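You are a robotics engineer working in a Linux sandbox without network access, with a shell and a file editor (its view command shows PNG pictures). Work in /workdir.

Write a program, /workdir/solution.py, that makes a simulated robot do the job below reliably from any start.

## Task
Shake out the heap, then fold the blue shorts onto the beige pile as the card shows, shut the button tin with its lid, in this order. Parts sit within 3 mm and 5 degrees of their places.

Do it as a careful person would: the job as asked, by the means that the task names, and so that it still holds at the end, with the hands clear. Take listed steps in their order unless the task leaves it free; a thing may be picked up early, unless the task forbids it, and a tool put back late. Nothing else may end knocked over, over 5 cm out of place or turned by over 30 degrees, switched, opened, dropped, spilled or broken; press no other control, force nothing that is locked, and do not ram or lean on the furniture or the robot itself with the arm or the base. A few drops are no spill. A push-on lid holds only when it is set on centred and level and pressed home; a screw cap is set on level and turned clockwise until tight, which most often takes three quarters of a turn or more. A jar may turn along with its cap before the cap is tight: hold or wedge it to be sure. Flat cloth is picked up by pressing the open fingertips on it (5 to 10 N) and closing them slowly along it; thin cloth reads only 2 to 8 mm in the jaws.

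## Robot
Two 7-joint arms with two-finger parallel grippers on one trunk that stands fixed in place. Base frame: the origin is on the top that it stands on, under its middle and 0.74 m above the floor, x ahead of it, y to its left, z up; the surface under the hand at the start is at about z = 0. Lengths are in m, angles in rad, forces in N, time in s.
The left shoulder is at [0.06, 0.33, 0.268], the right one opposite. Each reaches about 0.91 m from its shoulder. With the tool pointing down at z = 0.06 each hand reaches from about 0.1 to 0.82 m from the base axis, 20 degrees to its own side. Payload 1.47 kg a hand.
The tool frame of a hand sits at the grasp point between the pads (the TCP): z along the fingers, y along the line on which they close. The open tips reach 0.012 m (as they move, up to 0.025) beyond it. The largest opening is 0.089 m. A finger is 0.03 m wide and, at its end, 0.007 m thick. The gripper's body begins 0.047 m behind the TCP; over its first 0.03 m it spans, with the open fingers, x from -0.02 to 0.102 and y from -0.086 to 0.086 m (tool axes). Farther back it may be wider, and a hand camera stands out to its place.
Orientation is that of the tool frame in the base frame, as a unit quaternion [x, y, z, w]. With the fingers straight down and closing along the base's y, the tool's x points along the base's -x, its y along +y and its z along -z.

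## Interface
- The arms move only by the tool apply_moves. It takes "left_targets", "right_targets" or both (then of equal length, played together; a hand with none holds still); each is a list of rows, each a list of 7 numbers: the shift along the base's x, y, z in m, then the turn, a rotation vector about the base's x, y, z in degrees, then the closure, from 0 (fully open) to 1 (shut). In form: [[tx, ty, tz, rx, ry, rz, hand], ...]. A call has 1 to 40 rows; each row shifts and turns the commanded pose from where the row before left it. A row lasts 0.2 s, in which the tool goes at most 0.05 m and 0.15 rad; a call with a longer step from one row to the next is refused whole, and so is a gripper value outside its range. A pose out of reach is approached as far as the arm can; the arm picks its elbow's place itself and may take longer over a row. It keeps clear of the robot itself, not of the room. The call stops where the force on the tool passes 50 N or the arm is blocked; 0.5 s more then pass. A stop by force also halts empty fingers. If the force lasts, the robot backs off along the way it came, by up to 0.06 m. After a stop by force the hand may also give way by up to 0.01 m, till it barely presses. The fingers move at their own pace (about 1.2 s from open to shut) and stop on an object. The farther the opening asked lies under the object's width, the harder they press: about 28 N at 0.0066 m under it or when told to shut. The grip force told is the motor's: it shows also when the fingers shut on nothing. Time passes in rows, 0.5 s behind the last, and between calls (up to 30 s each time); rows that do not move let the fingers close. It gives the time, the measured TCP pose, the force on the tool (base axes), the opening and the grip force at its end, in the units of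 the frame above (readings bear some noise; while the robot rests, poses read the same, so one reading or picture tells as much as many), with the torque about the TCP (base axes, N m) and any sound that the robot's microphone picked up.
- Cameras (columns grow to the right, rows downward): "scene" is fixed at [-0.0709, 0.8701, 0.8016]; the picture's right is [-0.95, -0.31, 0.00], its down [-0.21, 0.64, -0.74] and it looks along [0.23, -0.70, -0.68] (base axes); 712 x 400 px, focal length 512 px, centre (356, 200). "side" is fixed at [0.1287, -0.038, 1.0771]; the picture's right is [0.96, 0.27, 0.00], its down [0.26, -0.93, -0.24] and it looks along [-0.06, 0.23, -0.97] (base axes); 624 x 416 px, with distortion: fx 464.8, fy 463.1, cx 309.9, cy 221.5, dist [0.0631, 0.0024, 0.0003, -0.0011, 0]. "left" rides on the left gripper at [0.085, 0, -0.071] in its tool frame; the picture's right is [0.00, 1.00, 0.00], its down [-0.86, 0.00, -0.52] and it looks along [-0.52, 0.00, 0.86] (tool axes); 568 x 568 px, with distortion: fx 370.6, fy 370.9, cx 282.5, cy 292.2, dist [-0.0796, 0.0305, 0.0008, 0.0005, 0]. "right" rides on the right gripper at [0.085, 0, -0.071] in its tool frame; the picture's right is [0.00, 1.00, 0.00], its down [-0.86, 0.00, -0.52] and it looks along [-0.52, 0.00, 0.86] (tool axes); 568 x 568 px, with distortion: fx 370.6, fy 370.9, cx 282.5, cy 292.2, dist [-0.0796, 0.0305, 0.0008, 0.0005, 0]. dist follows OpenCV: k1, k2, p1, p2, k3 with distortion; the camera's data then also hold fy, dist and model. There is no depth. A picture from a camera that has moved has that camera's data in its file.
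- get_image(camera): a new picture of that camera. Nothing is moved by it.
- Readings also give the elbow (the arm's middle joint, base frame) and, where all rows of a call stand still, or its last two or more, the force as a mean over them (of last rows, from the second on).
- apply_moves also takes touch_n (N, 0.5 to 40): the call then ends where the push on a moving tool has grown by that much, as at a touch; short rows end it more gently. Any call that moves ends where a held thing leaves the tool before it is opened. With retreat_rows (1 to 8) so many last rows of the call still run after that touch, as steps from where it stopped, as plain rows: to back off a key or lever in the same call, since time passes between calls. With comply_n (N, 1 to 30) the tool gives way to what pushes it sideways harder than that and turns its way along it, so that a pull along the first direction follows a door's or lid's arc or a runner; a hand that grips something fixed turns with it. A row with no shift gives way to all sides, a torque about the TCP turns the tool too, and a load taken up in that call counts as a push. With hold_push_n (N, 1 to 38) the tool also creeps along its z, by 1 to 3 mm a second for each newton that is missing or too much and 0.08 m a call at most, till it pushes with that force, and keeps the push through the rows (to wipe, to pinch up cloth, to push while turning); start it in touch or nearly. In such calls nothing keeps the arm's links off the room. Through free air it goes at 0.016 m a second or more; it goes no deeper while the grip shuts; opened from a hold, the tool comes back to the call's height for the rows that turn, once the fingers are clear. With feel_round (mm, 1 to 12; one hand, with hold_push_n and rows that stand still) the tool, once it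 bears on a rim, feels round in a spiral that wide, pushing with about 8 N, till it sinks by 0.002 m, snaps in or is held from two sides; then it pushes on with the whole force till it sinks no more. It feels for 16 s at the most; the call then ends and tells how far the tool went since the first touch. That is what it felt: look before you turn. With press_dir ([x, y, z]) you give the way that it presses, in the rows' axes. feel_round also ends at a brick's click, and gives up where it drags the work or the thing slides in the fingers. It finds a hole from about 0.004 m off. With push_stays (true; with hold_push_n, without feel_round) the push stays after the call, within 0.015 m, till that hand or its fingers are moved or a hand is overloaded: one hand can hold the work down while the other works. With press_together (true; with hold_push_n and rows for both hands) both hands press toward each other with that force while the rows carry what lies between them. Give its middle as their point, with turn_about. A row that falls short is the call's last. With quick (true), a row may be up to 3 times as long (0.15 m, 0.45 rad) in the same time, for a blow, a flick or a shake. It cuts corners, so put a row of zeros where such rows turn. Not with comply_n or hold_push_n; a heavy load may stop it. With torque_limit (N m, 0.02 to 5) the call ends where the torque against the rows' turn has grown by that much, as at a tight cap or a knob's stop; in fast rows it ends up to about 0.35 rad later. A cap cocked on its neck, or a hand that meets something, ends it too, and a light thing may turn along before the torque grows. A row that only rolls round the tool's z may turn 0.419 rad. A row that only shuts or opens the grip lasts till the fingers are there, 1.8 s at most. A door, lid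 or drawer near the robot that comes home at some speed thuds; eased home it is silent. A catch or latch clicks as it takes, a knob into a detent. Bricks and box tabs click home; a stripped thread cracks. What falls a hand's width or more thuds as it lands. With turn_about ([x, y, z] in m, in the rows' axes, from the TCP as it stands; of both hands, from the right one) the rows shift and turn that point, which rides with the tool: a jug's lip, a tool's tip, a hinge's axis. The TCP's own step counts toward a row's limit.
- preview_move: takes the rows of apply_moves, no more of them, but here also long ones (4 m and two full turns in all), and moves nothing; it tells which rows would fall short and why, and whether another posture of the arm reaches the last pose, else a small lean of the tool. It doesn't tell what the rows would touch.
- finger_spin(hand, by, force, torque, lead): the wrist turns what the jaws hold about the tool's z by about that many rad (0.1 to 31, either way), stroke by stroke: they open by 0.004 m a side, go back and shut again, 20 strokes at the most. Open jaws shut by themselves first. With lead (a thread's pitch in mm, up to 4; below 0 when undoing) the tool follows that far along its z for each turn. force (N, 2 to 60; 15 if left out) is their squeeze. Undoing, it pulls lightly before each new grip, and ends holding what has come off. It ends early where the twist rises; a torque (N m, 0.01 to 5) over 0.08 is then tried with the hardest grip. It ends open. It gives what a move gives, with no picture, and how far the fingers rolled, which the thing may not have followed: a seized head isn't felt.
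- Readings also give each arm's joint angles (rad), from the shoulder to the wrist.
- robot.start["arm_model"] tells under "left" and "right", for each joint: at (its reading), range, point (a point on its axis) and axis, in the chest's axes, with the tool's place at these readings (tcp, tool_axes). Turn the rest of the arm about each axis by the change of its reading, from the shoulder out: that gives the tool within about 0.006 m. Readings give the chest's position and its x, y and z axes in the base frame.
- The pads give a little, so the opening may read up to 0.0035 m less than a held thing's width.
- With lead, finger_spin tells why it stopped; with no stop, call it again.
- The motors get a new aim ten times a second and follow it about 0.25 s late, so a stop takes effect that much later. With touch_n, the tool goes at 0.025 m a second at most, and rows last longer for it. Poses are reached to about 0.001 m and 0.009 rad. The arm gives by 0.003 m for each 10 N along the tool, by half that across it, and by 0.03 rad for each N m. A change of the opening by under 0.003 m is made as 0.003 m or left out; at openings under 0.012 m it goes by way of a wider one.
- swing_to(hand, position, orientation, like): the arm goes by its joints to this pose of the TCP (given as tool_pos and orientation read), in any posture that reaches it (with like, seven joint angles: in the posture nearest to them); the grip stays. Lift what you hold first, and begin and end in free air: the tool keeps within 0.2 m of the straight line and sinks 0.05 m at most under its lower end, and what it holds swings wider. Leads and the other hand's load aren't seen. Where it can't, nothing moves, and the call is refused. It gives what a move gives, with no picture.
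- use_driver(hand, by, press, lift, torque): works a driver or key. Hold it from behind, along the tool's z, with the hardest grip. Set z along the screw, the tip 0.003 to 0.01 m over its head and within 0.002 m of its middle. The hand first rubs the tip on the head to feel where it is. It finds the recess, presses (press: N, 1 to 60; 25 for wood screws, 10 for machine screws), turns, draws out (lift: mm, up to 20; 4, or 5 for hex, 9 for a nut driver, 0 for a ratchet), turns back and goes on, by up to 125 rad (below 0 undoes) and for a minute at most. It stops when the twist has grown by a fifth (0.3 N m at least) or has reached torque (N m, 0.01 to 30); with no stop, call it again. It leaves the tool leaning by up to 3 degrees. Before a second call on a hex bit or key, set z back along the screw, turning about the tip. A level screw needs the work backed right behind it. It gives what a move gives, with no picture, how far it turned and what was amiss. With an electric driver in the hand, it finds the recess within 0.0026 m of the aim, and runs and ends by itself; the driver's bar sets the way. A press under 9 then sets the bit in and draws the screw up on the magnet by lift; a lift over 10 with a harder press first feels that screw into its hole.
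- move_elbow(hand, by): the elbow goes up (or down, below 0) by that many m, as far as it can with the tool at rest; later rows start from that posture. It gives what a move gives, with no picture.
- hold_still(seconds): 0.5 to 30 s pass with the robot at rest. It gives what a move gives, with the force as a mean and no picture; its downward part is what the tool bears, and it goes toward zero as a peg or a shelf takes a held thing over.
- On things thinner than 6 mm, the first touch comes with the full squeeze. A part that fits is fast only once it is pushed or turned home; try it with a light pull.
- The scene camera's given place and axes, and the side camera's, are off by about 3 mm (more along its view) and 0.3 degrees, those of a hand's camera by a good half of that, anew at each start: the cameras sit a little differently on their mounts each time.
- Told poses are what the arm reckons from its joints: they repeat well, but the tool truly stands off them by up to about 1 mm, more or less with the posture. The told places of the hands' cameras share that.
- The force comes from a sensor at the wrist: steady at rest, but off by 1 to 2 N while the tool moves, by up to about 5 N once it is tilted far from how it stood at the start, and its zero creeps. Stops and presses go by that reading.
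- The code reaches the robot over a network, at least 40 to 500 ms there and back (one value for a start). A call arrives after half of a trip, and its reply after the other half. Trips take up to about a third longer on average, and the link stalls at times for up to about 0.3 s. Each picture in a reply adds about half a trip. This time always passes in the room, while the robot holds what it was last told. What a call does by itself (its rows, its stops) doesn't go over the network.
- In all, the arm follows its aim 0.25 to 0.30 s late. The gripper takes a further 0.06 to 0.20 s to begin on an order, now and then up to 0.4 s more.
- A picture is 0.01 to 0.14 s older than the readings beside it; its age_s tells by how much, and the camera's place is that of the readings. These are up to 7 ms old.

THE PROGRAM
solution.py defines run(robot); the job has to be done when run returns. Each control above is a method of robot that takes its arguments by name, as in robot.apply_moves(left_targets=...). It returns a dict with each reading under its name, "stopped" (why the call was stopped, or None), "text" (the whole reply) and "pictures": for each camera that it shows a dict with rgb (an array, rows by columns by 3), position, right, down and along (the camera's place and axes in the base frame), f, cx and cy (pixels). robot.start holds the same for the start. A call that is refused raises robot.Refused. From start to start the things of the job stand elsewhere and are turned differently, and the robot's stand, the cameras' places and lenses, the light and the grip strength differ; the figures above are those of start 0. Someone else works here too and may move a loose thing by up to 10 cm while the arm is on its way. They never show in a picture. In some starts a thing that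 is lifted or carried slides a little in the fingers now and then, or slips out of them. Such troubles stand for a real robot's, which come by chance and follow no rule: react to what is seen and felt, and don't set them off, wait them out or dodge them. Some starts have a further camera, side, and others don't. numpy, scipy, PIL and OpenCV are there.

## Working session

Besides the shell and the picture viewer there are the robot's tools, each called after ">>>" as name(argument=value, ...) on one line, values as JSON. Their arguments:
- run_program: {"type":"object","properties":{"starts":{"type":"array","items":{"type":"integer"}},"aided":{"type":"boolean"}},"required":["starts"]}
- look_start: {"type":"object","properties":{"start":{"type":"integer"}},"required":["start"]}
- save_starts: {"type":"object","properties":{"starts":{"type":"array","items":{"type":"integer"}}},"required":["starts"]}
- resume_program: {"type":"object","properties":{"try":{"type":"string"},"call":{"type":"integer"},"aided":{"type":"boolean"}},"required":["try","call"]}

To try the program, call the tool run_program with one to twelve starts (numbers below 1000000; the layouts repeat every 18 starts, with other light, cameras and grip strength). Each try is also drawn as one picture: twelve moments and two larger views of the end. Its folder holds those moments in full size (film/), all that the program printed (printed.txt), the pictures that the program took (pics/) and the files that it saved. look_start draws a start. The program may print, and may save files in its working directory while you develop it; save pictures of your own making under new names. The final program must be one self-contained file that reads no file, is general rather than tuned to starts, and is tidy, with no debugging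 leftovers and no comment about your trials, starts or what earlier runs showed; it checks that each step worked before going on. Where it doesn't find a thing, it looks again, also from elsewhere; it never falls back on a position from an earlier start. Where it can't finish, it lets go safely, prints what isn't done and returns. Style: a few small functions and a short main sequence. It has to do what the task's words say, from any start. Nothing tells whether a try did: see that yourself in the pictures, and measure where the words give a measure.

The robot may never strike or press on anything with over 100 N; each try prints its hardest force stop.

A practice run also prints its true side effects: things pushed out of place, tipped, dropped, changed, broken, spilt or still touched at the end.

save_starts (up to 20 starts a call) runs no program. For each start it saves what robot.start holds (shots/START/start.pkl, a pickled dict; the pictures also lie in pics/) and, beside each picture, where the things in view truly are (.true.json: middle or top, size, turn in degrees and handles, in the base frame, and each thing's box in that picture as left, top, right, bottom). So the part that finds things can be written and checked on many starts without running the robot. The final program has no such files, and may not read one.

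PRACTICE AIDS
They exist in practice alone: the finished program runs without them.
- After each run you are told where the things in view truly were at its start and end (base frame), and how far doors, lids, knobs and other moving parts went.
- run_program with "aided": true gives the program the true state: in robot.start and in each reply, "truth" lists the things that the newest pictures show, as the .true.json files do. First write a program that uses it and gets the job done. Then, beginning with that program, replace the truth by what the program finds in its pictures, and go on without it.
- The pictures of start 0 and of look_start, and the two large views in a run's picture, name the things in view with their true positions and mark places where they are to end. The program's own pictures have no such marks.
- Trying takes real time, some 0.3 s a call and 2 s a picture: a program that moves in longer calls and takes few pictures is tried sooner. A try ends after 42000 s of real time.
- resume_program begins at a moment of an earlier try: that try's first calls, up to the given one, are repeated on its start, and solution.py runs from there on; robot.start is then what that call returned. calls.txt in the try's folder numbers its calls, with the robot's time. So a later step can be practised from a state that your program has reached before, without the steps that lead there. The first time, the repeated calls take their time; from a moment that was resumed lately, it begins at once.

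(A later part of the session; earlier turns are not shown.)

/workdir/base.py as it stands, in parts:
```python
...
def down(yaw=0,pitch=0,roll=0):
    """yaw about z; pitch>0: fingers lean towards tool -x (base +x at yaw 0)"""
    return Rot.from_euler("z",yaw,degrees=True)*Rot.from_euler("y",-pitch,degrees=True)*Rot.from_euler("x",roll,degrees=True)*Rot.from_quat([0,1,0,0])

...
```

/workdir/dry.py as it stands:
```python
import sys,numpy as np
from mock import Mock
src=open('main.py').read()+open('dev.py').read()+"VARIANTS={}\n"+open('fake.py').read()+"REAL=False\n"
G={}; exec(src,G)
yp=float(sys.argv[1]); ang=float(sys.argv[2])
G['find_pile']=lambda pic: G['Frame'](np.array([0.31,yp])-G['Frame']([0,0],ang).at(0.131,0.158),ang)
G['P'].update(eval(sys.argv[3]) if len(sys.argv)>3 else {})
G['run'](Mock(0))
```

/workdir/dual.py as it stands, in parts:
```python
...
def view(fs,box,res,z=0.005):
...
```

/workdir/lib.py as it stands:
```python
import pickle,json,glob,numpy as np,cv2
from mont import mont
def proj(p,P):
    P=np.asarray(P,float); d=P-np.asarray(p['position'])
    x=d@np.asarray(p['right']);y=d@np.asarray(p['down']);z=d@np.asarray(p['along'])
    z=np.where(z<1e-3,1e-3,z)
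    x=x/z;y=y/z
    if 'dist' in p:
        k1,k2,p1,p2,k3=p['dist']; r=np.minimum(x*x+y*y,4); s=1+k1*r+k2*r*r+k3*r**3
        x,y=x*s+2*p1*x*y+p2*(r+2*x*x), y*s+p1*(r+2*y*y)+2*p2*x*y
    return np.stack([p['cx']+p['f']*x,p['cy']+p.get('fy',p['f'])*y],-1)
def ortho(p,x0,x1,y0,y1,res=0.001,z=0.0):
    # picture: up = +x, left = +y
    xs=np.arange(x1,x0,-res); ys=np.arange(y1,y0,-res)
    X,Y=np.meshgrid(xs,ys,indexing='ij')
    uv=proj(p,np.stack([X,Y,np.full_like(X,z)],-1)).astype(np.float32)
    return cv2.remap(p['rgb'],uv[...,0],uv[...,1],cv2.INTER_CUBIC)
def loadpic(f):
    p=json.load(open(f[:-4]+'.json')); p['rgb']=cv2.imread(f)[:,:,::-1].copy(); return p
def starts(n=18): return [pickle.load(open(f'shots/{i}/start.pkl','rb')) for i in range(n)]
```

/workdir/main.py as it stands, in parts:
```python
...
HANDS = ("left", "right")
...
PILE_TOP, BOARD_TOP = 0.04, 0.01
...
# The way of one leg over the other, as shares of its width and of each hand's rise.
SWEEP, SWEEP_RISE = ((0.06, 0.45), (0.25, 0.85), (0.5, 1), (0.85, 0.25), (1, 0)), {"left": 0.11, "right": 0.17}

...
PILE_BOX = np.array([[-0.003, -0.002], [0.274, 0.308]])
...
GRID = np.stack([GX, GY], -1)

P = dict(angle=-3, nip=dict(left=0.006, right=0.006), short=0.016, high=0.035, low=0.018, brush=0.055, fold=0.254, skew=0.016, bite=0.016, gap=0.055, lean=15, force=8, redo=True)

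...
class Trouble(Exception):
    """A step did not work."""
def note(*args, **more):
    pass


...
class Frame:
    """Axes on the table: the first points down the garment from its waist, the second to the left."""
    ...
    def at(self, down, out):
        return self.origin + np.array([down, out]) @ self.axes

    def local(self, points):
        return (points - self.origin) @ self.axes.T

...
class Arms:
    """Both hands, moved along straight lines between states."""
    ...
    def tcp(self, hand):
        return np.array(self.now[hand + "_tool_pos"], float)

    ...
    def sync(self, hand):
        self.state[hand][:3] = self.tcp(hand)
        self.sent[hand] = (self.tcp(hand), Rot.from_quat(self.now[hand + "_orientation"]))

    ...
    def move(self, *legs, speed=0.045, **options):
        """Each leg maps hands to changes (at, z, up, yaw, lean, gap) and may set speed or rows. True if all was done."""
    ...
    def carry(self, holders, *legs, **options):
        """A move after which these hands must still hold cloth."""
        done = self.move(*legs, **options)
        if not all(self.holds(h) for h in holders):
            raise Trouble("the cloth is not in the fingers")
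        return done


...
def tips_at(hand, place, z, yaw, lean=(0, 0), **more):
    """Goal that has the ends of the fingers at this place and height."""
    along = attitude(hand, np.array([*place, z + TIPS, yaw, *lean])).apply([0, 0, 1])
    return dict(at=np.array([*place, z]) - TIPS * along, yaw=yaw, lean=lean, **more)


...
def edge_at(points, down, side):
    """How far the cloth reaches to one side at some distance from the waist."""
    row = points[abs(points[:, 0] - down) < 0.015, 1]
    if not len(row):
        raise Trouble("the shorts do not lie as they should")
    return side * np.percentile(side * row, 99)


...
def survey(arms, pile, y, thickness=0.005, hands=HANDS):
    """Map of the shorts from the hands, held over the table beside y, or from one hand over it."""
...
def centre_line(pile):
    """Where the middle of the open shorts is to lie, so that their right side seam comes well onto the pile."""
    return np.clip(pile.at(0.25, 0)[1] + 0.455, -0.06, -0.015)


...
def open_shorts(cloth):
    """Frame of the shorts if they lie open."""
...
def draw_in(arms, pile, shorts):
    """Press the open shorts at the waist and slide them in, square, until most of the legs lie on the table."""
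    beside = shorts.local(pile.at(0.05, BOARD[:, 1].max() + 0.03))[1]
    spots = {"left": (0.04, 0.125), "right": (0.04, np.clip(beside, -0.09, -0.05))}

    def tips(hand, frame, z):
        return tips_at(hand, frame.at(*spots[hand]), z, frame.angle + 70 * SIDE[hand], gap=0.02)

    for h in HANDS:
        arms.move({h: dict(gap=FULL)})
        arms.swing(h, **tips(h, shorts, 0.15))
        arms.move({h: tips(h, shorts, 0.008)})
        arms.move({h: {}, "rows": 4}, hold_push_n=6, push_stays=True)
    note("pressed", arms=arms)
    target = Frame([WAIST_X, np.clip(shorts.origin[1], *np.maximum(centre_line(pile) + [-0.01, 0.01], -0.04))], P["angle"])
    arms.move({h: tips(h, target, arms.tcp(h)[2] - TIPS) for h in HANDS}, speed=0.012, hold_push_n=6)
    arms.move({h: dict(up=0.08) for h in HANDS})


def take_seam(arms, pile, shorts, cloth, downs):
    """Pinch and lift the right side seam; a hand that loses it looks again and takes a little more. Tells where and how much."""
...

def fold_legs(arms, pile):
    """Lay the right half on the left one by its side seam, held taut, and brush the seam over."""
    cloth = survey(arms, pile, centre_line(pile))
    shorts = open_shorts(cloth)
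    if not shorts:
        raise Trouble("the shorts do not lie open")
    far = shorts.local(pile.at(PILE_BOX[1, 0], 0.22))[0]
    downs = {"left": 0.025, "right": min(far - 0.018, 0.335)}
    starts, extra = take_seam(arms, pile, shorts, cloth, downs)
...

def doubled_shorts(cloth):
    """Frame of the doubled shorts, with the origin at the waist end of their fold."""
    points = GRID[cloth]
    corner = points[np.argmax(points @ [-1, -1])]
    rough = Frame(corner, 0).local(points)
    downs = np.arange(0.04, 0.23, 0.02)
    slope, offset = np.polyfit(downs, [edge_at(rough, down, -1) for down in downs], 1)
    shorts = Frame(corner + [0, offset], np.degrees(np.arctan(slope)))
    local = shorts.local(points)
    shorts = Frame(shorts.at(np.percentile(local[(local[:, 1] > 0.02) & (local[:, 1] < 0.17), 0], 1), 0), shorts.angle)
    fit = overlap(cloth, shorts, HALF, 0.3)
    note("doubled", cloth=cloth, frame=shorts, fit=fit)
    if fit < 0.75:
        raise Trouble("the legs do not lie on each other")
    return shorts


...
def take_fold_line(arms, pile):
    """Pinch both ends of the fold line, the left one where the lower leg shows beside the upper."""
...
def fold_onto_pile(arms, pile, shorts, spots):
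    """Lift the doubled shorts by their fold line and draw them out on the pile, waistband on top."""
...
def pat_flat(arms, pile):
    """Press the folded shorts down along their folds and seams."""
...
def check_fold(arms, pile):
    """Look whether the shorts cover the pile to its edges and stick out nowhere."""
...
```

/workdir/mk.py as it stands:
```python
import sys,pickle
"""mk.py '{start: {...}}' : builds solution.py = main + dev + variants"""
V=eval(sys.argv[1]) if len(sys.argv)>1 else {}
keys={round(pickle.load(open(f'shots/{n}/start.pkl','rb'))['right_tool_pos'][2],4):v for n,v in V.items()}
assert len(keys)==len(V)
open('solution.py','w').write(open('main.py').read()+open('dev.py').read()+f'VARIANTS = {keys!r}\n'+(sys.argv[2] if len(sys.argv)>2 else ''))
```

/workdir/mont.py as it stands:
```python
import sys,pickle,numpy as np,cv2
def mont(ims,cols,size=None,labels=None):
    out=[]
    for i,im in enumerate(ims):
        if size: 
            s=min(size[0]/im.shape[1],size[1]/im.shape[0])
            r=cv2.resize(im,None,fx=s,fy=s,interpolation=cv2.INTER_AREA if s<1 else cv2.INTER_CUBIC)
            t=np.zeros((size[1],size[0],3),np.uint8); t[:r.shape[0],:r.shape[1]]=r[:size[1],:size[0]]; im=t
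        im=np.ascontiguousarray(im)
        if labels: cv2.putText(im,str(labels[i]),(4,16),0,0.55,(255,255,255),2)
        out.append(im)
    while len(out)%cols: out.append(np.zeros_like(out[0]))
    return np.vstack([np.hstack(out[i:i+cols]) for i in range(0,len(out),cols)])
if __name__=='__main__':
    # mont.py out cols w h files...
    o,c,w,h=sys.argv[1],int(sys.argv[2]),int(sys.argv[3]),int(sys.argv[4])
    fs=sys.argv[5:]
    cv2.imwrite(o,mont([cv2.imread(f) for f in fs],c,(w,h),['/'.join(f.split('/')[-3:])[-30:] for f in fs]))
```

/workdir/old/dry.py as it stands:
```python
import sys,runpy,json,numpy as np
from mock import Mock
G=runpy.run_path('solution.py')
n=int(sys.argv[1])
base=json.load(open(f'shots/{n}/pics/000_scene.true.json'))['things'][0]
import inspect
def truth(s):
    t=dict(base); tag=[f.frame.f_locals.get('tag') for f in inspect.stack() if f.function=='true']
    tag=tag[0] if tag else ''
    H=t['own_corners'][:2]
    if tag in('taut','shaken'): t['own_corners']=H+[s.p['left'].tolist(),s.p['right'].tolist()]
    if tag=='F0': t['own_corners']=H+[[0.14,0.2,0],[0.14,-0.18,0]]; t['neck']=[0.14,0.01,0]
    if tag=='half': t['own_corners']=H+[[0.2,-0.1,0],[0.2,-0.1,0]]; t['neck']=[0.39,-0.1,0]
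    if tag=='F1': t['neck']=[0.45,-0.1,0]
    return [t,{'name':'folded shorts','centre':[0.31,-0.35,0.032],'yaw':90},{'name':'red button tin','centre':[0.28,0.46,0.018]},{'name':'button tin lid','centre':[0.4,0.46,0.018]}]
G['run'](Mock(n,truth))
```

```bash
cd /workdir; for d in 028_start4 028_start12 027_start52 028_start2 027_start48 027_start37 027_start36 027_start43; do echo == $d; grep -B1 -A1 -m1 "seam lifted" runs/$d/log.txt | cut -c1-300; grep -m1 "done pile" runs/$d/log.txt | cut -c1-60;  grep -B8 -m1 "seam lifted" runs/$d/log.txt | grep "open origin" | cut -c1-60; done; python3 lg2.py 028 0 12 4
```

```text
== 028_start4
  #79 t129.7 r5523 | l [0.146,-0.2,0.088] w3.2 F[0.9,0.7,-0.1] q[1.32,0.4,0.1,1.94,-0.06,0.81,1.45] | r [0.423,-0.24,0.121] w0.0 F[-0.4,0.1,-0.3] q[1.62,-0.64,-1.34,2.48,-0.77,1.0,0.84] stopped in row 2 (right hand): the held thing left the tool; the commanded pose is now the measured one
#81 seam lifted w3.2 0.0  TRUE [[0.518,0.223,-0.113],[0.522,-0.261,-0.103],[0.134,-0.201,0.075],[0.13,0.147,0.016]] neck [0.121,-0.042,0.011] open 0.74 top 0.083 
  #82 t131.1 r5572 | r [0.389,-0.243,0.215] w71.6 F[-1.3,0.1,0.4] q[1.07,-1.1,-0.75,2.87,-1.13,0.94,0.96]
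#119 done pile [0.197,-0.524] 7.0 off [[-21,-2],[2,3]] fit 0
#76 open origin [0.123,-0.024] angle -0.3 fit=0.887526986558
== 028_start12
  #73 t117.4 r4683 | l [0.155,-0.186,0.094] w6.0 F[0.9,0.7,-0.8] q[1.3,0.35,0.09,1.99,-0.04,0.8,1.42] | r [0.426,-0.233,0.125] w0.0 F[0.1,0.3,-0.3] q[1.56,-0.48,-1.27,2.49,-0.6,0.9,0.72] stopped in row 2 (right hand): the held thing left the tool; the commanded pose is now the measured one
#75 seam lifted w6.0 0.0  TRUE [[0.525,-0.256,-0.11],[0.52,0.223,-0.107],[0.136,0.151,0.012],[0.149,-0.187,0.074]] neck [0.132,-0.04,0.008] open 0.68 top 0.094 
  #76 t118.7 r4734 | r [0.393,-0.235,0.216] w54.7 F[0.4,0.4,0.5] q[1.0,-0.99,-0.69,2.86,-1.06,0.83,0.92]
#127 done pile [0.149,-0.453] -6.75 off [[-7,-9],[5,-18]] fi
#70 open origin [0.132,-0.011] angle 0.0 fit=0.8781074578989
== 027_start52
  #101 t177.0 r5595 | l [0.145,-0.175,0.092] w8.8 F[0.6,0.5,-1.0] q[1.21,0.32,0.2,2.05,-0.09,0.77,1.44] | r [0.422,-0.243,0.125] w2.3 F[0.0,0.2,-0.3] q[1.44,-0.43,-1.19,2.52,-0.52,0.87,0.65]
#103 seam lifted w8.8 2.3  TRUE [[0.513,-0.296,-0.03],[0.53,0.254,-0.091],[0.132,0.168,0.008],[0.135,-0.179,0.072]] neck [0.125,-0.029,0.007] open 0.71 top 0.112 
#105 seam taken w8.8 2.3 downs={'left': 0.025,'right': np.float64(0.3024958389388082)} ends={'left': array([0.025     ,0.13481052]),'right': array([0.30249584,0.20903397])} TRUE [[0.513,-0.296,-0.03],[0.53,0.254,-0.091],[0.132,0.168,0.008],[0.135,-0.179,0.072]] neck [0.125,-0.029,0.007] open 0.71 to
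#168 done pile [0.2,-0.452] 7.75 off [[-1,-7],[0,0]] fit 0.9
#96 open origin [0.126,-0.002] angle -1.3 fit=0.916309386873
== 028_start2
  #75 t142.1 r5144 | l [0.142,-0.189,0.093] w8.0 F[0.7,0.7,-0.8] q[1.21,0.36,0.22,1.99,-0.1,0.8,1.44] | r [0.42,-0.239,0.126] w2.9 F[-0.3,0.2,-0.7] q[1.61,-0.67,-1.31,2.49,-0.78,1.02,0.87]
#77 seam lifted w8.0 2.9  TRUE [[0.527,-0.285,-0.034],[0.527,0.221,-0.1],[0.132,0.159,0.015],[0.133,-0.191,0.073]] neck [0.125,-0.031,0.008] open 0.67 top 0.119 
#77 seam taken w8.0 2.9 {'downs': {'left': 0.025,'right': np.float64(0.3057226865532595)},'ends': {'left': array([0.025     ,0.14070812]),'right': array([0.30572269,0.20638425])}}
#108 done pile [0.18,-0.487] 3.5 off [[2,-3],[-2,9]] fit 0.9
#72 open origin [0.125,-0.01] angle -2.2 fit=0.8959404174971
== 027_start48
  #81 t151.7 r4082 | l [0.146,-0.195,0.092] w6.9 F[0.6,0.5,-0.5] q[1.48,0.38,-0.08,1.96,0.04,0.81,1.35] | r [0.429,-0.251,0.125] w0.0 F[-0.3,0.0,0.4] q[1.5,-0.48,-1.27,2.49,-0.6,0.9,0.7] stopped in row 2 (right hand): the held thing left the tool; the commanded pose is now the measured one
#83 seam lifted w6.9 0.0  TRUE [[0.532,-0.255,-0.086],[0.52,0.222,-0.089],[0.134,0.149,0.008],[0.139,-0.197,0.069]] neck [0.128,-0.048,0.008] open 0.67 top 0.091 
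  #84 t154.3 r4240 | r [0.395,-0.252,0.215] w52.4 F[0.6,0.3,1.1] q[0.94,-1.01,-0.69,2.87,-1.06,0.83,0.89]
#157 done pile [0.15,-0.455] -6.75 off [[-10,-51],[0,-43]] f
#76 open origin [0.128,-0.02] angle -1.9 fit=0.9035943159654
== 027_start37
  #81 t119.8 r2974 | l [0.143,-0.194,0.092] w0.0 F[-0.6,-0.5,0.0] q[1.24,0.38,0.19,1.97,-0.09,0.81,1.44] | r [0.427,-0.252,0.12] w0.0 F[-0.1,-0.2,0.2] q[1.63,-0.73,-1.36,2.48,-0.86,1.05,0.89] stops so far: 1,the hardest at 50 N
#83 seam lifted w0.0 0.0  TRUE [[0.528,-0.269,-0.096],[0.521,0.211,-0.098],[0.136,0.171,0.008],[0.13,-0.204,0.028]] neck [0.119,-0.021,0.002] open 0.71 top 0.052 
  #84 t121.5 r2992 | l [0.117,-0.171,0.215] w88.4 F[-0.4,-1.2,-0.3] q[1.34,-0.07,0.23,2.28,-0.67,0.67,1.35] stops so far: 1,the hardest at 50 N
#170 done pile [0.166,-0.521] -1.5 off [[-1,-38],[-5,13]] fi
#76 open origin [0.126,-0.018] angle -1.9 fit=0.897874274526
== 027_start36
  #79 t138.0 r3770 | l [0.146,-0.174,0.093] w6.8 F[0.6,0.6,-0.9] q[1.21,0.32,0.2,2.05,-0.09,0.78,1.43] | r [0.434,-0.264,0.124] w0.0 F[-0.2,-0.2,0.0] q[1.6,-0.71,-1.36,2.45,-0.83,1.05,0.83] stopped in row 2 (right hand): the held thing left the tool; the commanded pose is now the measured one
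#81 seam lifted w6.8 0.0  TRUE [[0.521,-0.296,-0.074],[0.53,0.235,-0.111],[0.134,0.166,0.012],[0.136,-0.176,0.076]] neck [0.128,-0.028,0.008] open 0.72 top 0.096 
  #82 t140.0 r3902 | r [0.4,-0.265,0.215] w65.5 F[-0.2,-0.8,0.1] q[1.04,-1.12,-0.8,2.85,-1.17,0.95,0.93]
#155 done pile [0.167,-0.409] -4.0 off [[5,-59],[1,-44]] fit
#74 open origin [0.127,0.001] angle -1.6 fit=0.9184957360548
== 027_start43
  #81 t142.7 r3911 | l [0.151,-0.178,0.093] w8.4 F[0.0,0.6,-0.4] q[1.25,0.34,0.15,2.03,-0.06,0.79,1.42] | r [0.438,-0.24,0.124] w2.4 F[0.0,0.4,-0.5] q[1.67,-0.62,-1.38,2.44,-0.76,1.0,0.83]
#83 seam lifted w8.4 2.4  TRUE [[0.532,-0.292,-0.014],[0.531,0.223,-0.1],[0.135,0.168,0.008],[0.135,-0.18,0.07]] neck [0.127,-0.028,0.009] open 0.67 top 0.11 
#85 seam taken w8.4 2.4 downs={'left': 0.025,'right': np.float64(0.31257871583613234)} ends={'left': array([0.025     ,0.13649405]),'right': array([0.31257872,0.19455342])} TRUE [[0.532,-0.292,-0.014],[0.531,0.223,-0.1],[0.135,0.168,0.008],[0.135,-0.18,0.07]] neck [0.127,-0.028,0.009] open 0.67 top 
#148 done pile [0.196,-0.461] 3.0 off [[1,-20],[1,10]] fit 0
#76 open origin [0.131,-0.004] angle -0.9 fit=0.901386909520
0 STOP#15: (right hand): the held thing left the tool; the commanded p | 
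   !#16 t38 the cloth is not in the fingers | H0:49 | W2:21 | 
   !#63 t129 the cloth is not in the fingers | H1:31 | H0:22 | H1:21 | open[.209,-.014].3 f.96 | open[.131,-.009]2.3 f.88 | seam 6.3,2.3 | doubled[.132,-.014].5 f.90 | hip 7.9,7.3 | behind .00 | on 6.9,4.3 | DONE#188 [[-12,-15],[1,-16]] f.886 top.093 t368 | DONE#226 [[-26,-3],[-144,-130]] f.176 top.08 t439
12 H1:45 | H0:20 | open[.255,.002]-7.6 f.95 | open[.132,-.011].0 f.87 | STOP#73: (right hand): the held thing left the tool; the commanded p | seam 6.0,.0 | STOP#80: (right hand): the held thing left the tool; the commanded p | seam 6.0,.0 | STOP#87: (right hand): the held thing left the tool; the commanded p | seam 6.0,.0 | seam 6.0,4.4 | doubled[.142,-.021]-.4 f.89 | hip 6.5,4.4 | behind .00 | on 5.3,4.4 | DONE#127 [[-7,-9],[5,-18]] f.902 top.097 t196 | DONE#165 [[-3,-6],[14,-16]] f.891 top.079 t254
4 H0:28 | H1:31 | open[.232,-.004]-7.6 f.94 | open[.123,-.024]-.3 f.88 | STOP#79: (right hand): the held thing left the tool; the commanded p | seam 3.2,.0 | seam 3.2,3.6 | doubled[.13,-.032]-1.9 f.89 | hip 7.2,1.8 | behind .00 | on 5.2,9.5 | DONE#119 [[-21,-2],[2,3]] f.890 top.083 t182 | STOP#144: (right hand): the held thing left the tool; the commanded p | DONE#157 [[-19,-3],[10,3]] f.893 top.073 t239
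```

```bash
cd /workdir; grep -A22 -m1 "pressed w" runs/028_start4/log.txt | cut -c1-300; sed -n '84,92p' runs/028_start4/calls.txt
```

```text
#71 pressed w20.3 20.0 
  #72 t114.2 r4824 | l [0.165,0.092,0.028] w20.3 F[2.2,0.3,7.0] q[0.83,-0.24,0.4,2.99,0.24,0.38,2.16] | r [0.155,-0.118,0.028] w20.9 F[2.0,1.0,6.2] q[0.99,-0.34,0.24,3.09,0.2,0.38,2.3]
  #73 t115.2 r4854 | l [0.164,0.094,0.105] w20.0 F[0.4,0.2,0.2] q[0.86,-0.59,0.35,2.93,0.26,0.8,2.14] | r [0.153,-0.121,0.105] w20.0 F[-0.7,0.3,-0.1] q[0.98,-0.73,0.21,3.02,0.18,0.85,2.29]
  #74 t117.0 r4876 | l [0.285,0.145,0.392] w88.7 F[-1.0,-0.8,0.9] q[1.05,-1.04,-0.08,2.51,-0.41,1.25,0.72] | r [0.283,-0.22,0.392] w88.7 F[-1.4,-0.2,0.4] q[1.18,-1.25,-0.17,2.54,-0.58,1.48,0.81]
#76 open origin [0.123,-0.024] angle -0.3 fit=0.8875269865589526 waist=0.34800574707898174 good=True TRUE [[0.518,0.223,-0.113],[0.526,-0.257,-0.102],[0.136,-0.209,0.013],[0.13,0.154,0.016]] neck [0.111,-0.028,0.003] open 0.75 top 0.051 
  #77 t119.8 r4903 | l [0.146,-0.201,0.041] w39.6 F[0.5,0.1,0.2] q[1.33,0.49,0.09,1.96,-0.08,0.69,1.46] | r [0.423,-0.241,0.071] w40.3 F[-0.4,0.0,-0.2] q[1.77,-0.6,-1.56,2.53,-0.88,0.83,0.89]
  #78 t128.6 r5463 | l [0.146,-0.204,0.033] w6.8 F[-0.1,-2.0,6.1] OFF [-0.001,-0.001,-0.011] 0.01 q[1.33,0.51,0.09,1.96,-0.08,0.66,1.47] | r [0.424,-0.239,0.064] w7.9 F[-0.1,1.3,6.6] OFF [-0.0,-0.001,-0.01] 0.01 q[1.8,-0.59,-1.6,2.53,-0.89,0.8,0.89]
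#78 nipped w6.8 7.9 {'more': 0.0}
  #79 t129.7 r5523 | l [0.146,-0.2,0.088] w3.2 F[0.9,0.7,-0.1] q[1.32,0.4,0.1,1.94,-0.06,0.81,1.45] | r [0.423,-0.24,0.121] w0.0 F[-0.4,0.1,-0.3] q[1.62,-0.64,-1.34,2.48,-0.77,1.0,0.84] stopped in row 2 (right hand): the held thing left the tool; the commanded pose is now the measured one
#81 seam lifted w3.2 0.0  TRUE [[0.518,0.223,-0.113],[0.522,-0.261,-0.103],[0.134,-0.201,0.075],[0.13,0.147,0.016]] neck [0.121,-0.042,0.011] open 0.74 top 0.083 
  #82 t131.1 r5572 | r [0.389,-0.243,0.215] w71.6 F[-1.3,0.1,0.4] q[1.07,-1.1,-0.75,2.87,-1.13,0.94,0.96]
  #84 t133.1 r5646 | r [0.425,-0.241,0.074] w50.0 F[-0.3,0.4,0.4] q[1.77,-0.66,-1.55,2.51,-0.92,0.89,0.92]
  #85 t138.1 r5819 | r [0.426,-0.24,0.066] w3.6 F[-0.8,3.3,6.7] OFF [0.001,0.002,-0.009] 0.01 q[1.8,-0.66,-1.6,2.51,-0.93,0.86,0.92]
#85 nipped w3.2 3.6 {'more': 0.01}
  #86 t139.2 r5851 | r [0.424,-0.242,0.123] w3.6 F[-1.7,0.5,-0.8] q[1.63,-0.7,-1.34,2.48,-0.82,1.03,0.87]
#88 seam lifted w3.2 3.6  TRUE [[0.519,0.225,-0.112],[0.526,-0.319,-0.028],[0.135,-0.201,0.075],[0.133,0.138,0.017]] neck [0.126,-0.049,0.005] open 0.71 top 0.12 
#88 seam taken w3.2 3.6 {'downs': {'left': 0.025,'right': np.float64(0.30277048230833864)},'ends': {'left': array([0.025     ,0.14822614]),'right': array([0.30277048,0.2018239 ])}}
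  #89 t143.8 r6004 | l [0.152,0.124,0.059] w3.2 F[0.4,-0.1,-0.2] q[1.03,-0.45,0.01,3.02,0.25,0.68,0.84] | r [0.421,0.174,0.057] w3.6 F[-0.7,-0.6,0.4] q[1.36,0.78,-0.53,1.53,0.45,0.96,0.7]
#91 leg held w3.2 3.6  TRUE [[0.518,0.225,-0.112],[0.43,0.026,0.021],[0.139,0.123,0.048],[0.133,0.14,0.016]] neck [0.122,-0.029,0.014] open 0.4 top 0.056 
  #92 t145.2 r6056 | l [0.153,0.124,0.059] w25.2 F[0.3,0.1,0.3] q[1.03,-0.45,0.01,3.01,0.25,0.68,0.84] | r [0.42,0.174,0.056] w24.5 F[-0.7,0.0,0.1] q[1.36,0.78,-0.53,1.53,0.45,0.96,0.7]
#92 opened w25.2 24.5 
  #93 t146.8 r6104 | l [0.149,0.173,0.047] w25.2 F[0.8,-0.2,-0.2] q[0.95,-0.48,0.26,3.05,0.03,0.79,1.14] | r [0.426,0.223,0.044] w24.5 F[-0.3,-0.2,0.1] q[1.26,0.79,-0.38,1.55,0.64,0.72,0.55]
#95 brushed w25.2 24.5  TRUE [[0.518,0.225,-0.112],[0.429,0.034,0.022],[0.137,0.148,0.025],[0.133,0.142,0.012]] neck [0.122,-0.029,0.014] open 0.41 top 0.04 
84 133.1 s apply_moves
85 138.1 s apply_moves
86 139.2 s apply_moves
87 139.2 s get_image
88 139.3 s get_image
89 143.8 s apply_moves
90 143.8 s get_image
91 143.9 s get_image
92 145.2 s apply_moves
```

```bash
cd /workdir; python3 - <<'E'
s=open('main.py').read()
old=s[s.index('def fold_legs(arms, pile):'):s.index('def doubled_shorts')]
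new='''def lay_leg(arms, shorts, starts, ends):
    """Carry the taut seam over, swung out so that the hem falls beyond the table's edge, and brush it down."""
    taut = np.linalg.norm(ends["left"] - ends["right"]) - 0.005
    swing = np.clip(P["edge"] - shorts.at(*ends["right"])[0], 0, P["most"])

    def swept(share, rise, out):
        tips = {h: np.array([*((1 - share) * starts[h] + share * ends[h] + [out * swing, 0]),
                             (PILE_TOP + 0.012) * (1 - share) + P["high"] * share + rise * SWEEP_RISE[h]]) for h in HANDS}
        tips["right"][0] = tips["left"][0] + np.sqrt(taut ** 2 - ((tips["right"] - tips["left"])[1:] ** 2).sum())
        leans = {"left": [-10 * share, -20 * min(1, 2 - 2 * share)], "right": [P["tilt"] * out, 0]}
        return {h: tips_at(h, shorts.at(*tips[h][:2]), tips[h][2], shorts.angle, leans[h]) for h in HANDS}

    def brush(out, z, lean):
        return {h: tips_at(h, shorts.at(*(ends[h] + [0, out])), z + 0.02 * np.radians(lean), shorts.angle, [0, lean]) for h in HANDS}

    arms.carry(HANDS, *[swept(*stage) for stage in P["sweep"]], speed=P["pace"])
    note("leg held", arms=arms)
    arms.move({h: dict(gap=0.025) for h in HANDS})
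    note("opened", arms=arms)
    arms.move(brush(0.02, P["low"], 8), brush(P["brush"], P["low"], 15), speed=0.012)
    note("brushed", arms=arms)
    arms.move(brush(P["brush"], 0.1, 15))


def fold_legs(arms, pile):
    """Lay the right half on the left one by its side seam."""
    cloth = survey(arms, pile, centre_line(pile))
    shorts = open_shorts(cloth)
    if not shorts:
        raise Trouble("the shorts do not lie open")
    far = shorts.local(pile.at(PILE_BOX[1, 0], 0.22))[0]
    downs = {"left": 0.025, "right": min(far - 0.018, 0.335)}
    starts, extra = take_seam(arms, pile, shorts, cloth, downs)
    ends = {h: np.array([down, edge_at(shorts.local(GRID[cloth]), down, 1) - 0.026 - P["short"] - 1.2 * extra[h]]) for h, down in downs.items()}
    note("seam taken", arms=arms, downs=downs, ends=ends)
    lay_leg(arms, shorts, starts, ends)


'''
s=s.replace(old,new)
s=s.replace('''SWEEP, SWEEP_RISE = ((0.06, 0.45), (0.25, 0.85), (0.5, 1), (0.85, 0.25), (1, 0)), {"left": 0.11, "right": 0.17}''','''SWEEP_RISE = {"left": 0.11, "right": 0.17}''')
s=s.replace('''P = dict(angle=-3, nip=dict(left=0.006, right=0.006), short=0.016,''','''P = dict(sweep=((0.06, 0.45, 0), (0.25, 0.85, 0.3), (0.5, 1, 0.7), (0.68, 0.62, 1), (0.85, 0.25, 0.6), (1, 0, 0)), edge=0.48, most=0.06, tilt=0, pace=0.04,
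         angle=-3, nip=dict(left=0.002, right=0.006), short=0.012,''').replace("lean=15, force=8","lean=25, force=8")
open('main.py','w').write(s)
E
cat > res4.py <<'E'

def _run(robot):
    arms = Arms(robot)
    pile = arms.pile = Frame([0.197, -0.524], 7.0)
    shorts = Frame([0.123, -0.024], -0.3)
    arms.state = {h: np.array([*arms.tcp(h), -0.3, 0, 0, 0.0]) for h in HANDS}
    for h in HANDS:
        arms.sync(h)
    P["has_side"] = "side" in robot.start.get("pictures", {})
    starts = {"left": shorts.local(np.array([0.146, -0.201])), "right": shorts.local(np.array([0.425, -0.241]))}
    ends = {"left": np.array([0.025, 0.1482 - 0.008]), "right": np.array([0.3028, 0.2018 - 0.008])}
    lay_leg(arms, shorts, starts, ends)
    if not P.get("on"):
        return doubled_shorts(survey(arms, pile, centre_line(pile) + 0.12))
    fold_onto_pile(arms, pile, *take_fold_line(arms, pile))
    check_fold(arms, pile)
    if P["on"] > 1:
        pat_flat(arms, pile)
        check_fold(arms, pile)
E
cat > mr.sh <<'E'
python3 mk.py "{}" "$(cat ${2:-res4.py})
CAP=1e9
P.update($1)
"
E
chmod +x mr.sh; ./mr.sh "{}"; python3 -c "import solution" && echo ok; cat dl.sh; cat fake.py | head -60
```

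```text
ok
#!/bin/bash
python3 dry.py "$@" | tail -3; grep -E "WRIST|REACH|CLOSE|Trace|Error|^#[0-9]+ (trouble|again)" log.txt | sed -E 's/ [Fq]\[[^]]*\]//g' | cut -c1-230; tail -1 log.txt | cut -c1-30


# ======== kinematic rehearsal: no cloth is touched
STAGE = {"n": 0}
_survey = survey


def survey(arms, pile, y, thickness=0.005, hands=HANDS):
    arms.move({h: overhead(h, 0.32, y + 0.17 * SIDE[h]) if len(hands) > 1 else overhead(h, 0.25, y, 0.56) for h in hands}, speed=0.08)
    STAGE["n"] += 1
    if STAGE["n"] == 1:
        return np.hypot(GX - 0.28, (GY - 0.08) * 0.8) < 0.1
    if STAGE["n"] == 2 and P.get("fail"):
        P["fail"] = 0; STAGE["n"] = 1
        return np.hypot(GX - 0.28, (GY - 0.08) * 0.8) < 0.1
    if STAGE["n"] == 2:
        return Frame([P.get("wx", 0.185), y + P.get("wy", 0.03)], P.get("wa", 0)).mask(np.vstack([HALF, HALF[::-1] * [1, -1]])) & (GX < 0.51)
    if STAGE["n"] == 3:
        return Frame([WAIST_X, y], P["angle"]).mask(np.vstack([HALF, HALF[::-1] * [1, -1]])) & (GX < 0.51)
    return Frame([WAIST_X, y - 0.12], P["angle"]).mask(HALF) & (GX < 0.51)


def lower_edge(pic, empty):
    return np.full(GX.shape, 0.08)


def lowest_tip(pics, empties):
    return np.array([HANG_AT[0] + P.get("dx", 0), HANG_AT[1] + P.get("dy", 0), 0.08])


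AID = False
CAP = 999
Arms.width = lambda self, hand: 0.003
_goal = Arms.goal


def goal(self, hand, **k):
    s = _goal(self, hand, **k)
    if REAL and s[1] > -0.15 and s[1] < 0.27 and 0.13 < s[0] < 0.45:
        s[2] = max(s[2], 0.17 if s[0] > 0.2 or s[1] > -0.1 else 0)
    return s


Arms.goal = goal
_move = Arms.move


def move(self, *legs, **k):
    k.pop("hold_push_n", None); k.pop("push_stays", None); k.pop("touch_n", None)
    return _move(self, *legs, **k)


Arms.move = move
REAL = True
_blue = blue


def blue(pic, least):
    return _blue(pic, least) * (least > -0.1)
```

>>> resume_program(try="028_start4", call=86, aided=true)

```text
start 4: the program ran to its end; ended at 150 s after 11 calls; force stops 0; side effects: none; picture: runs/029_start4/film.png
truly, at the start (base frame, m): blue shorts middle [0.285, 0.035, 0.031], its own corners (two of the hem, then the upper outer ends) [[0.333, 0.024, 0.001], [0.321, 0.154, 0.002], [0.218, 0.158, 0.006], [0.196, 0.008, 0.004]], the middle of its top edge [0.26, 0.102, 0.001], 18% lying open; red button tin middle [0.253, 0.478, 0.018], turned 66.0 degrees; button tin lid middle [0.374, 0.494, 0.016], turned 59.0 degrees; lid mat middle [0.374, 0.494, 0.004], turned 59.0 degrees
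truly, at the end (base frame, m): blue shorts middle [0.366, 0.082, -0.006], its own corners (two of the hem, then the upper outer ends) [[0.513, 0.24, -0.121], [0.553, 0.118, -0.07], [0.141, 0.133, 0.027], [0.145, 0.132, 0.011]], the middle of its top edge [0.143, -0.044, 0.014], 40% lying open; red button tin middle [0.253, 0.478, 0.018], turned 66.0 degrees; button tin lid middle [0.374, 0.494, 0.016], turned 59.0 degrees
finished
```

```bash
cd /workdir; cut -c1-330 runs/029_start4/log.txt; cat > rv.py <<'E'
import sys,glob,cv2,numpy as np
from dual import view
from mont import mont
ims=[];lab=[]
for a in sys.argv[1:]:
    d=glob.glob(f'runs/{a}_start*')[0]
    fs=sorted(f for f in glob.glob(d+'/pics/*.png') if not f.split('/')[-1].startswith('000'))
    ims.append(cv2.resize(cv2.imread(fs[1]),(390,390))); lab.append(a+' held')
    im=view(fs[4:6],(0.1,0.53,-0.09,0.34),0.0011,0.01); ims.append(cv2.resize(im,(390,390))); lab.append(a)
cv2.imwrite('v/a.png',mont(ims,4,None,lab))
E
python3 rv.py 029; ls runs/029_start4/pics
```

```text
0.1227 {'sweep': ((0.06,0.45,0),(0.25,0.85,0.3),(0.5,1,0.7),(0.68,0.62,1),(0.85,0.25,0.6),(1,0,0)),'edge': 0.48,'most': 0.06,'tilt': 0,'pace': 0.04,'angle': -3,'nip': {'left': 0.002,'right': 0.006},'short': 0.012,'high': 0.035,'low': 0.018,'brush': 0.055,'fold': 0.254,'skew': 0.016,'bite': 0.016,'gap': 0.055,'lean': 25,'force': 
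  #1 t144.2 r2800 | l [0.153,0.116,0.059] w3.2 F[0.9,0.0,0.0] q[1.04,-0.42,0.02,2.99,0.26,0.68,0.84] | r [0.423,0.169,0.059] w3.6 F[-0.2,-0.3,-0.1] q[1.24,0.73,-0.38,1.56,0.31,0.92,0.76]
#3 leg held w3.2 3.6  TRUE [[0.51,0.239,-0.121],[0.552,0.126,-0.074],[0.14,0.115,0.048],[0.145,0.131,0.015]] neck [0.143,-0.04,0.014] open 0.39 top 0.058 
  #4 t145.6 r2825 | l [0.153,0.116,0.059] w25.2 F[0.4,0.4,0.1] q[1.04,-0.42,0.02,2.99,0.26,0.67,0.84] | r [0.422,0.169,0.059] w24.5 F[-0.4,0.0,-0.1] q[1.24,0.73,-0.38,1.56,0.31,0.92,0.76]
#4 opened w25.2 24.5 
  #5 t147.2 r2846 | l [0.149,0.165,0.046] w25.2 F[0.6,0.0,-0.1] q[0.95,-0.43,0.27,3.02,0.02,0.78,1.16] | r [0.429,0.216,0.046] w24.5 F[-0.2,-0.1,-0.7] q[1.16,0.75,-0.26,1.59,0.53,0.66,0.6]
#7 brushed w25.2 24.5  TRUE [[0.514,0.24,-0.121],[0.552,0.118,-0.07],[0.141,0.133,0.027],[0.145,0.132,0.011]] neck [0.143,-0.044,0.014] open 0.4 top 0.031 
  #8 t148.4 r2878 | l [0.149,0.166,0.129] w25.2 F[1.1,-0.4,-0.2] q[0.97,-0.73,0.23,2.91,0.04,1.18,1.1] | r [0.428,0.217,0.129] w24.5 F[-0.1,0.3,-0.6] q[1.18,0.62,-0.3,1.56,0.45,0.82,0.67]
  #9 t150.3 r2885 | l [0.285,0.257,0.395] w88.7 F[-0.5,-0.7,0.3] q[0.87,-1.28,-0.13,2.55,-0.44,1.44,0.62] | r [0.288,-0.101,0.394] w88.7 F[-0.9,-0.2,0.1] q[1.29,-0.92,-0.17,2.44,-0.54,1.24,0.86]
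#11 doubled origin [0.147,-0.045] angle 1.8 fit=0.9131543857614934 TRUE [[0.513,0.24,-0.121],[0.553,0.118,-0.07],[0.141,0.133,0.027],[0.145,0.132,0.011]] neck [0.143,-0.044,0.014] open 0.4 top 0.031 
109_left.json
109_left.png
110_right.json
110_right.png
114_left.json
114_left.png
115_right.json
115_right.png
118_left.json
118_left.png
119_right.json
119_right.png
```

View /workdir/v/a.png

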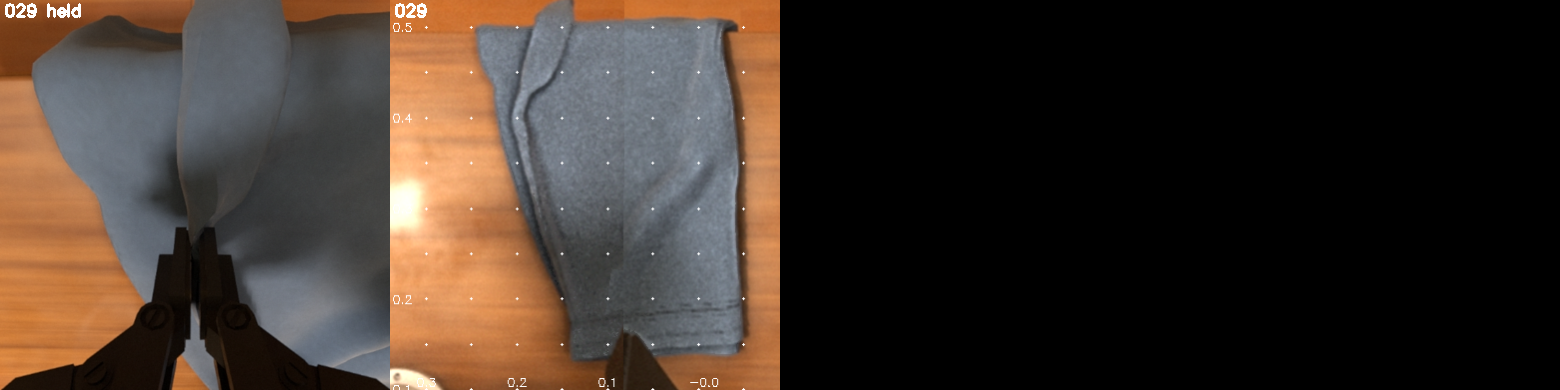

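```bash
cd /workdir; python3 - <<'E'
s=open('main.py').read()
s=s.replace('''tips[h][2], shorts.angle, leans[h]) for h in HANDS}

    def brush''','''tips[h][2], shorts.angle + (h == "right") * P["twist"] * min(1, 2 * share), leans[h]) for h in HANDS}

    def brush''').replace("tilt=0, pace","tilt=0, twist=0, pace")
open('main.py','w').write(s)
E
./mr.sh "dict(edge=0.465,tilt=25,twist=20)"
```

```text
(no output)
```

>>> resume_program(try="028_start4", call=86, aided=true)

```text
start 4: the program ran to its end; ended at 150 s after 11 calls; force stops 0; side effects: none; picture: runs/030_start4/film.png
truly, at the start (base frame, m): blue shorts middle [0.285, 0.035, 0.031], its own corners (two of the hem, then the upper outer ends) [[0.333, 0.024, 0.001], [0.321, 0.154, 0.002], [0.218, 0.158, 0.006], [0.196, 0.008, 0.004]], the middle of its top edge [0.26, 0.102, 0.001], 18% lying open; red button tin middle [0.253, 0.478, 0.018], turned 66.0 degrees; button tin lid middle [0.374, 0.494, 0.016], turned 59.0 degrees; lid mat middle [0.374, 0.494, 0.004], turned 59.0 degrees
truly, at the end (base frame, m): blue shorts middle [0.362, 0.084, -0.005], its own corners (two of the hem, then the upper outer ends) [[0.512, 0.235, -0.118], [0.55, 0.121, -0.066], [0.14, 0.135, 0.027], [0.141, 0.138, 0.012]], the middle of its top edge [0.134, -0.04, 0.012], 40% lying open; red button tin middle [0.253, 0.478, 0.018], turned 66.0 degrees; button tin lid middle [0.374, 0.494, 0.016], turned 59.0 degrees
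finished
```

```bash
cd /workdir; ./mr.sh "dict(edge=0.465,sweep=((0.06, 0.45, 0), (0.25, 0.85, 0.2), (0.5, 1, 0.5), (0.75, 0.8, 1), (0.93, 0.35, 1), (1.03,0.1,0.5), (1, 0, 0)))"
```

```text
(no output)
```

>>> resume_program(try="028_start4", call=86, aided=true)

```text
start 4: the program ran to its end; ended at 151 s after 11 calls; force stops 0; side effects: none; picture: runs/031_start4/film.png
truly, at the start (base frame, m): blue shorts middle [0.285, 0.035, 0.031], its own corners (two of the hem, then the upper outer ends) [[0.333, 0.024, 0.001], [0.321, 0.154, 0.002], [0.218, 0.158, 0.006], [0.196, 0.008, 0.004]], the middle of its top edge [0.26, 0.102, 0.001], 18% lying open; red button tin middle [0.253, 0.478, 0.018], turned 66.0 degrees; button tin lid middle [0.374, 0.494, 0.016], turned 59.0 degrees; lid mat middle [0.374, 0.494, 0.004], turned 59.0 degrees
truly, at the end (base frame, m): blue shorts middle [0.363, 0.087, -0.005], its own corners (two of the hem, then the upper outer ends) [[0.511, 0.233, -0.118], [0.548, 0.125, -0.073], [0.141, 0.14, 0.026], [0.139, 0.135, 0.012]], the middle of its top edge [0.136, -0.035, 0.019], 39% lying open; red button tin middle [0.253, 0.478, 0.018], turned 66.0 degrees; button tin lid middle [0.374, 0.494, 0.016], turned 59.0 degrees
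finished
```

```bash
cd /workdir; ./mr.sh "dict(edge=0.48,sweep=((0.06, 0.4, 0), (0.25, 0.7, 0.3), (0.5, 0.75, 0.8), (0.68, 0.45, 1), (0.85, 0.15, 0.7), (1, 0, 0)))"
```

```text
(no output)
```

>>> resume_program(try="028_start4", call=86, aided=true)

```text
start 4: the program ran to its end; ended at 150 s after 11 calls; force stops 0; side effects: none; picture: runs/032_start4/film.png
truly, at the start (base frame, m): blue shorts middle [0.285, 0.035, 0.031], its own corners (two of the hem, then the upper outer ends) [[0.333, 0.024, 0.001], [0.321, 0.154, 0.002], [0.218, 0.158, 0.006], [0.196, 0.008, 0.004]], the middle of its top edge [0.26, 0.102, 0.001], 18% lying open; red button tin middle [0.253, 0.478, 0.018], turned 66.0 degrees; button tin lid middle [0.374, 0.494, 0.016], turned 59.0 degrees; lid mat middle [0.374, 0.494, 0.004], turned 59.0 degrees
truly, at the end (base frame, m): blue shorts middle [0.363, 0.084, -0.005], its own corners (two of the hem, then the upper outer ends) [[0.513, 0.237, -0.118], [0.547, 0.111, -0.068], [0.142, 0.141, 0.026], [0.143, 0.142, 0.011]], the middle of its top edge [0.135, -0.038, 0.013], 40% lying open; red button tin middle [0.253, 0.478, 0.018], turned 66.0 degrees; button tin lid middle [0.374, 0.494, 0.016], turned 59.0 degrees
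finished
```

```bash
cd /workdir; python3 rv.py 029 030 031 032; grep -h -E "doubled|OFF" runs/03[012]_start4/log.txt | cut -c1-300
```

```text
#11 doubled origin [0.139,-0.039] angle -0.5 fit=0.8997661018882994 TRUE [[0.512,0.235,-0.118],[0.55,0.121,-0.066],[0.14,0.135,0.027],[0.141,0.138,0.012]] neck [0.134,-0.04,0.012] open 0.4 top 0.027 
#11 doubled origin [0.141,-0.04] angle 1.3 fit=0.9152562089222358 TRUE [[0.511,0.233,-0.118],[0.548,0.125,-0.073],[0.141,0.14,0.026],[0.139,0.135,0.012]] neck [0.136,-0.035,0.019] open 0.39 top 0.027 
#11 doubled origin [0.14,-0.036] angle -1.0 fit=0.9030516565323635 TRUE [[0.513,0.237,-0.118],[0.547,0.111,-0.068],[0.142,0.141,0.026],[0.143,0.142,0.011]] neck [0.135,-0.038,0.013] open 0.4 top 0.027 
```

View /workdir/v/a.png

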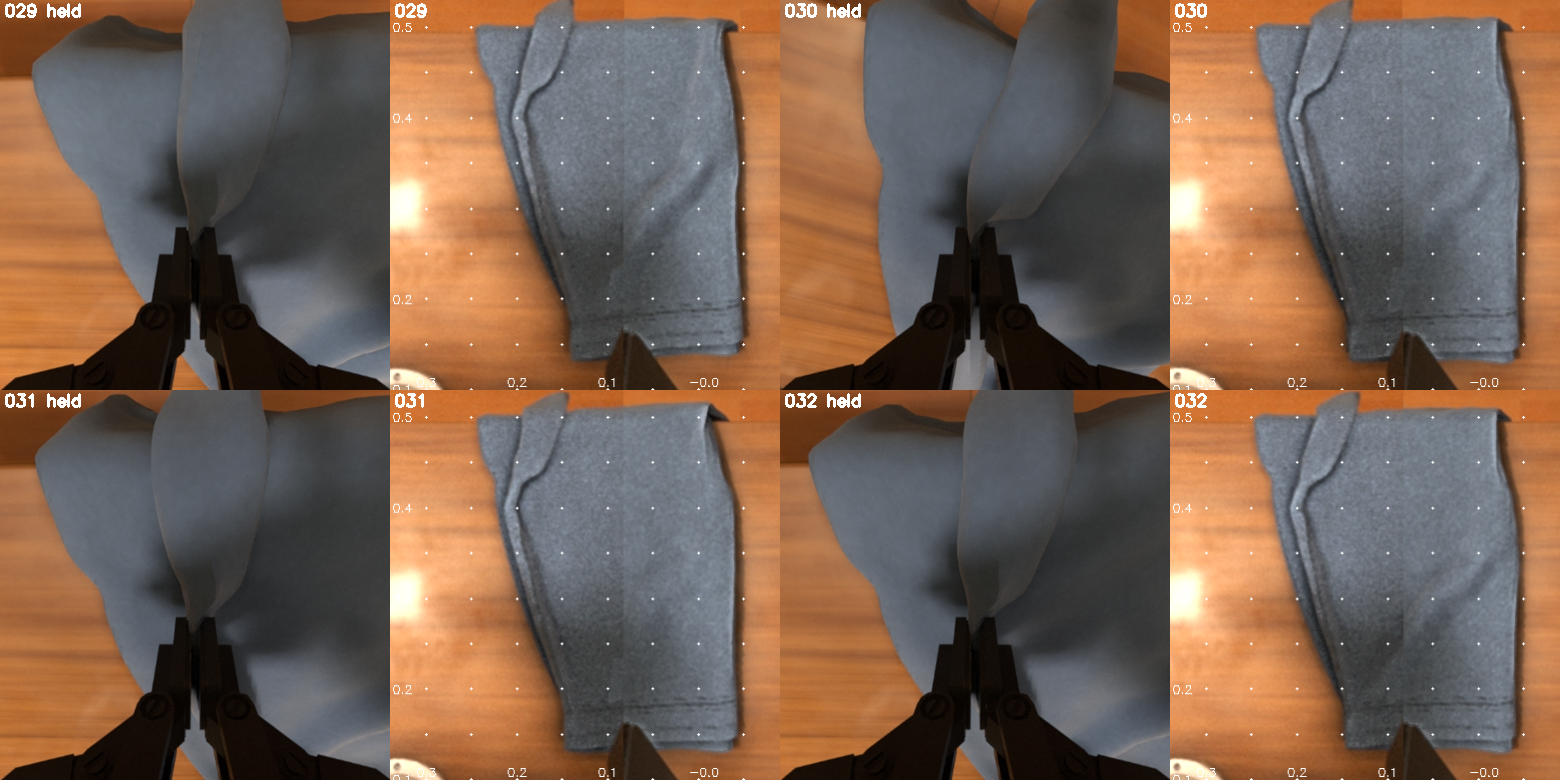

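```bash
cd /workdir; python3 - <<'E'
s=open('main.py').read()
s=s.replace('''    def brush(out, z, lean):
        return {h: tips_at(h, shorts.at(*(ends[h] + [0, out])), z + 0.02''','''    def brush(ahead, out, z, lean):
        return {h: tips_at(h, shorts.at(*(ends[h] + [ahead * (h == "right"), out])), z + 0.02''')
s=s.replace('''    arms.move(brush(0.02, P["low"], 8), brush(P["brush"], P["low"], 15), speed=0.012)''','''    arms.move(*[brush(*stage) for stage in P["stroke"]], speed=0.012)''')
s=s.replace('''    arms.move(brush(P["brush"], 0.1, 15))''','''    arms.move({h: dict(up=0.08) for h in HANDS})''')
s=s.replace('''P = dict(sweep=((0.06, 0.45, 0), (0.25, 0.85, 0.3), (0.5, 1, 0.7), (0.68, 0.62, 1), (0.85, 0.25, 0.6), (1, 0, 0)), edge=0.48,''','''P = dict(sweep=((0.06, 0.45, 0), (0.25, 0.85, 0.2), (0.5, 1, 0.5), (0.75, 0.8, 1), (0.93, 0.35, 1), (1.03, 0.1, 0.5), (1, 0, 0)), edge=0.465,
         stroke=((0.02, 0.02, 0.018, 8), (0.04, 0.065, 0.018, 15)),''')
open('main.py','w').write(s)
E
./mr.sh "dict()"
```

```text
(no output)
```

>>> resume_program(try="028_start4", call=86, aided=true)

```text
start 4: the program ran to its end; ended at 151 s after 11 calls; force stops 0; side effects: none; picture: runs/033_start4/film.png
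truly, at the start (base frame, m): blue shorts middle [0.285, 0.035, 0.031], its own corners (two of the hem, then the upper outer ends) [[0.333, 0.024, 0.001], [0.321, 0.154, 0.002], [0.218, 0.158, 0.006], [0.196, 0.008, 0.004]], the middle of its top edge [0.26, 0.102, 0.001], 18% lying open; red button tin middle [0.253, 0.478, 0.018], turned 66.0 degrees; button tin lid middle [0.374, 0.494, 0.016], turned 59.0 degrees; lid mat middle [0.374, 0.494, 0.004], turned 59.0 degrees
truly, at the end (base frame, m): blue shorts middle [0.367, 0.089, -0.007], its own corners (two of the hem, then the upper outer ends) [[0.508, 0.235, -0.122], [0.563, 0.185, -0.099], [0.149, 0.15, 0.025], [0.145, 0.141, 0.012]], the middle of its top edge [0.137, -0.027, 0.019], 39% lying open; red button tin middle [0.253, 0.478, 0.018], turned 66.0 degrees; button tin lid middle [0.374, 0.494, 0.016], turned 59.0 degrees
finished
```

```bash
cd /workdir; ./mr.sh "dict(stroke=((0.0,-0.005,0.018,0),(0.045,-0.01,0.016,0),(0.045,0.02,0.016,8),(0.045,0.07,0.016,15)))"
```

```text
(no output)
```

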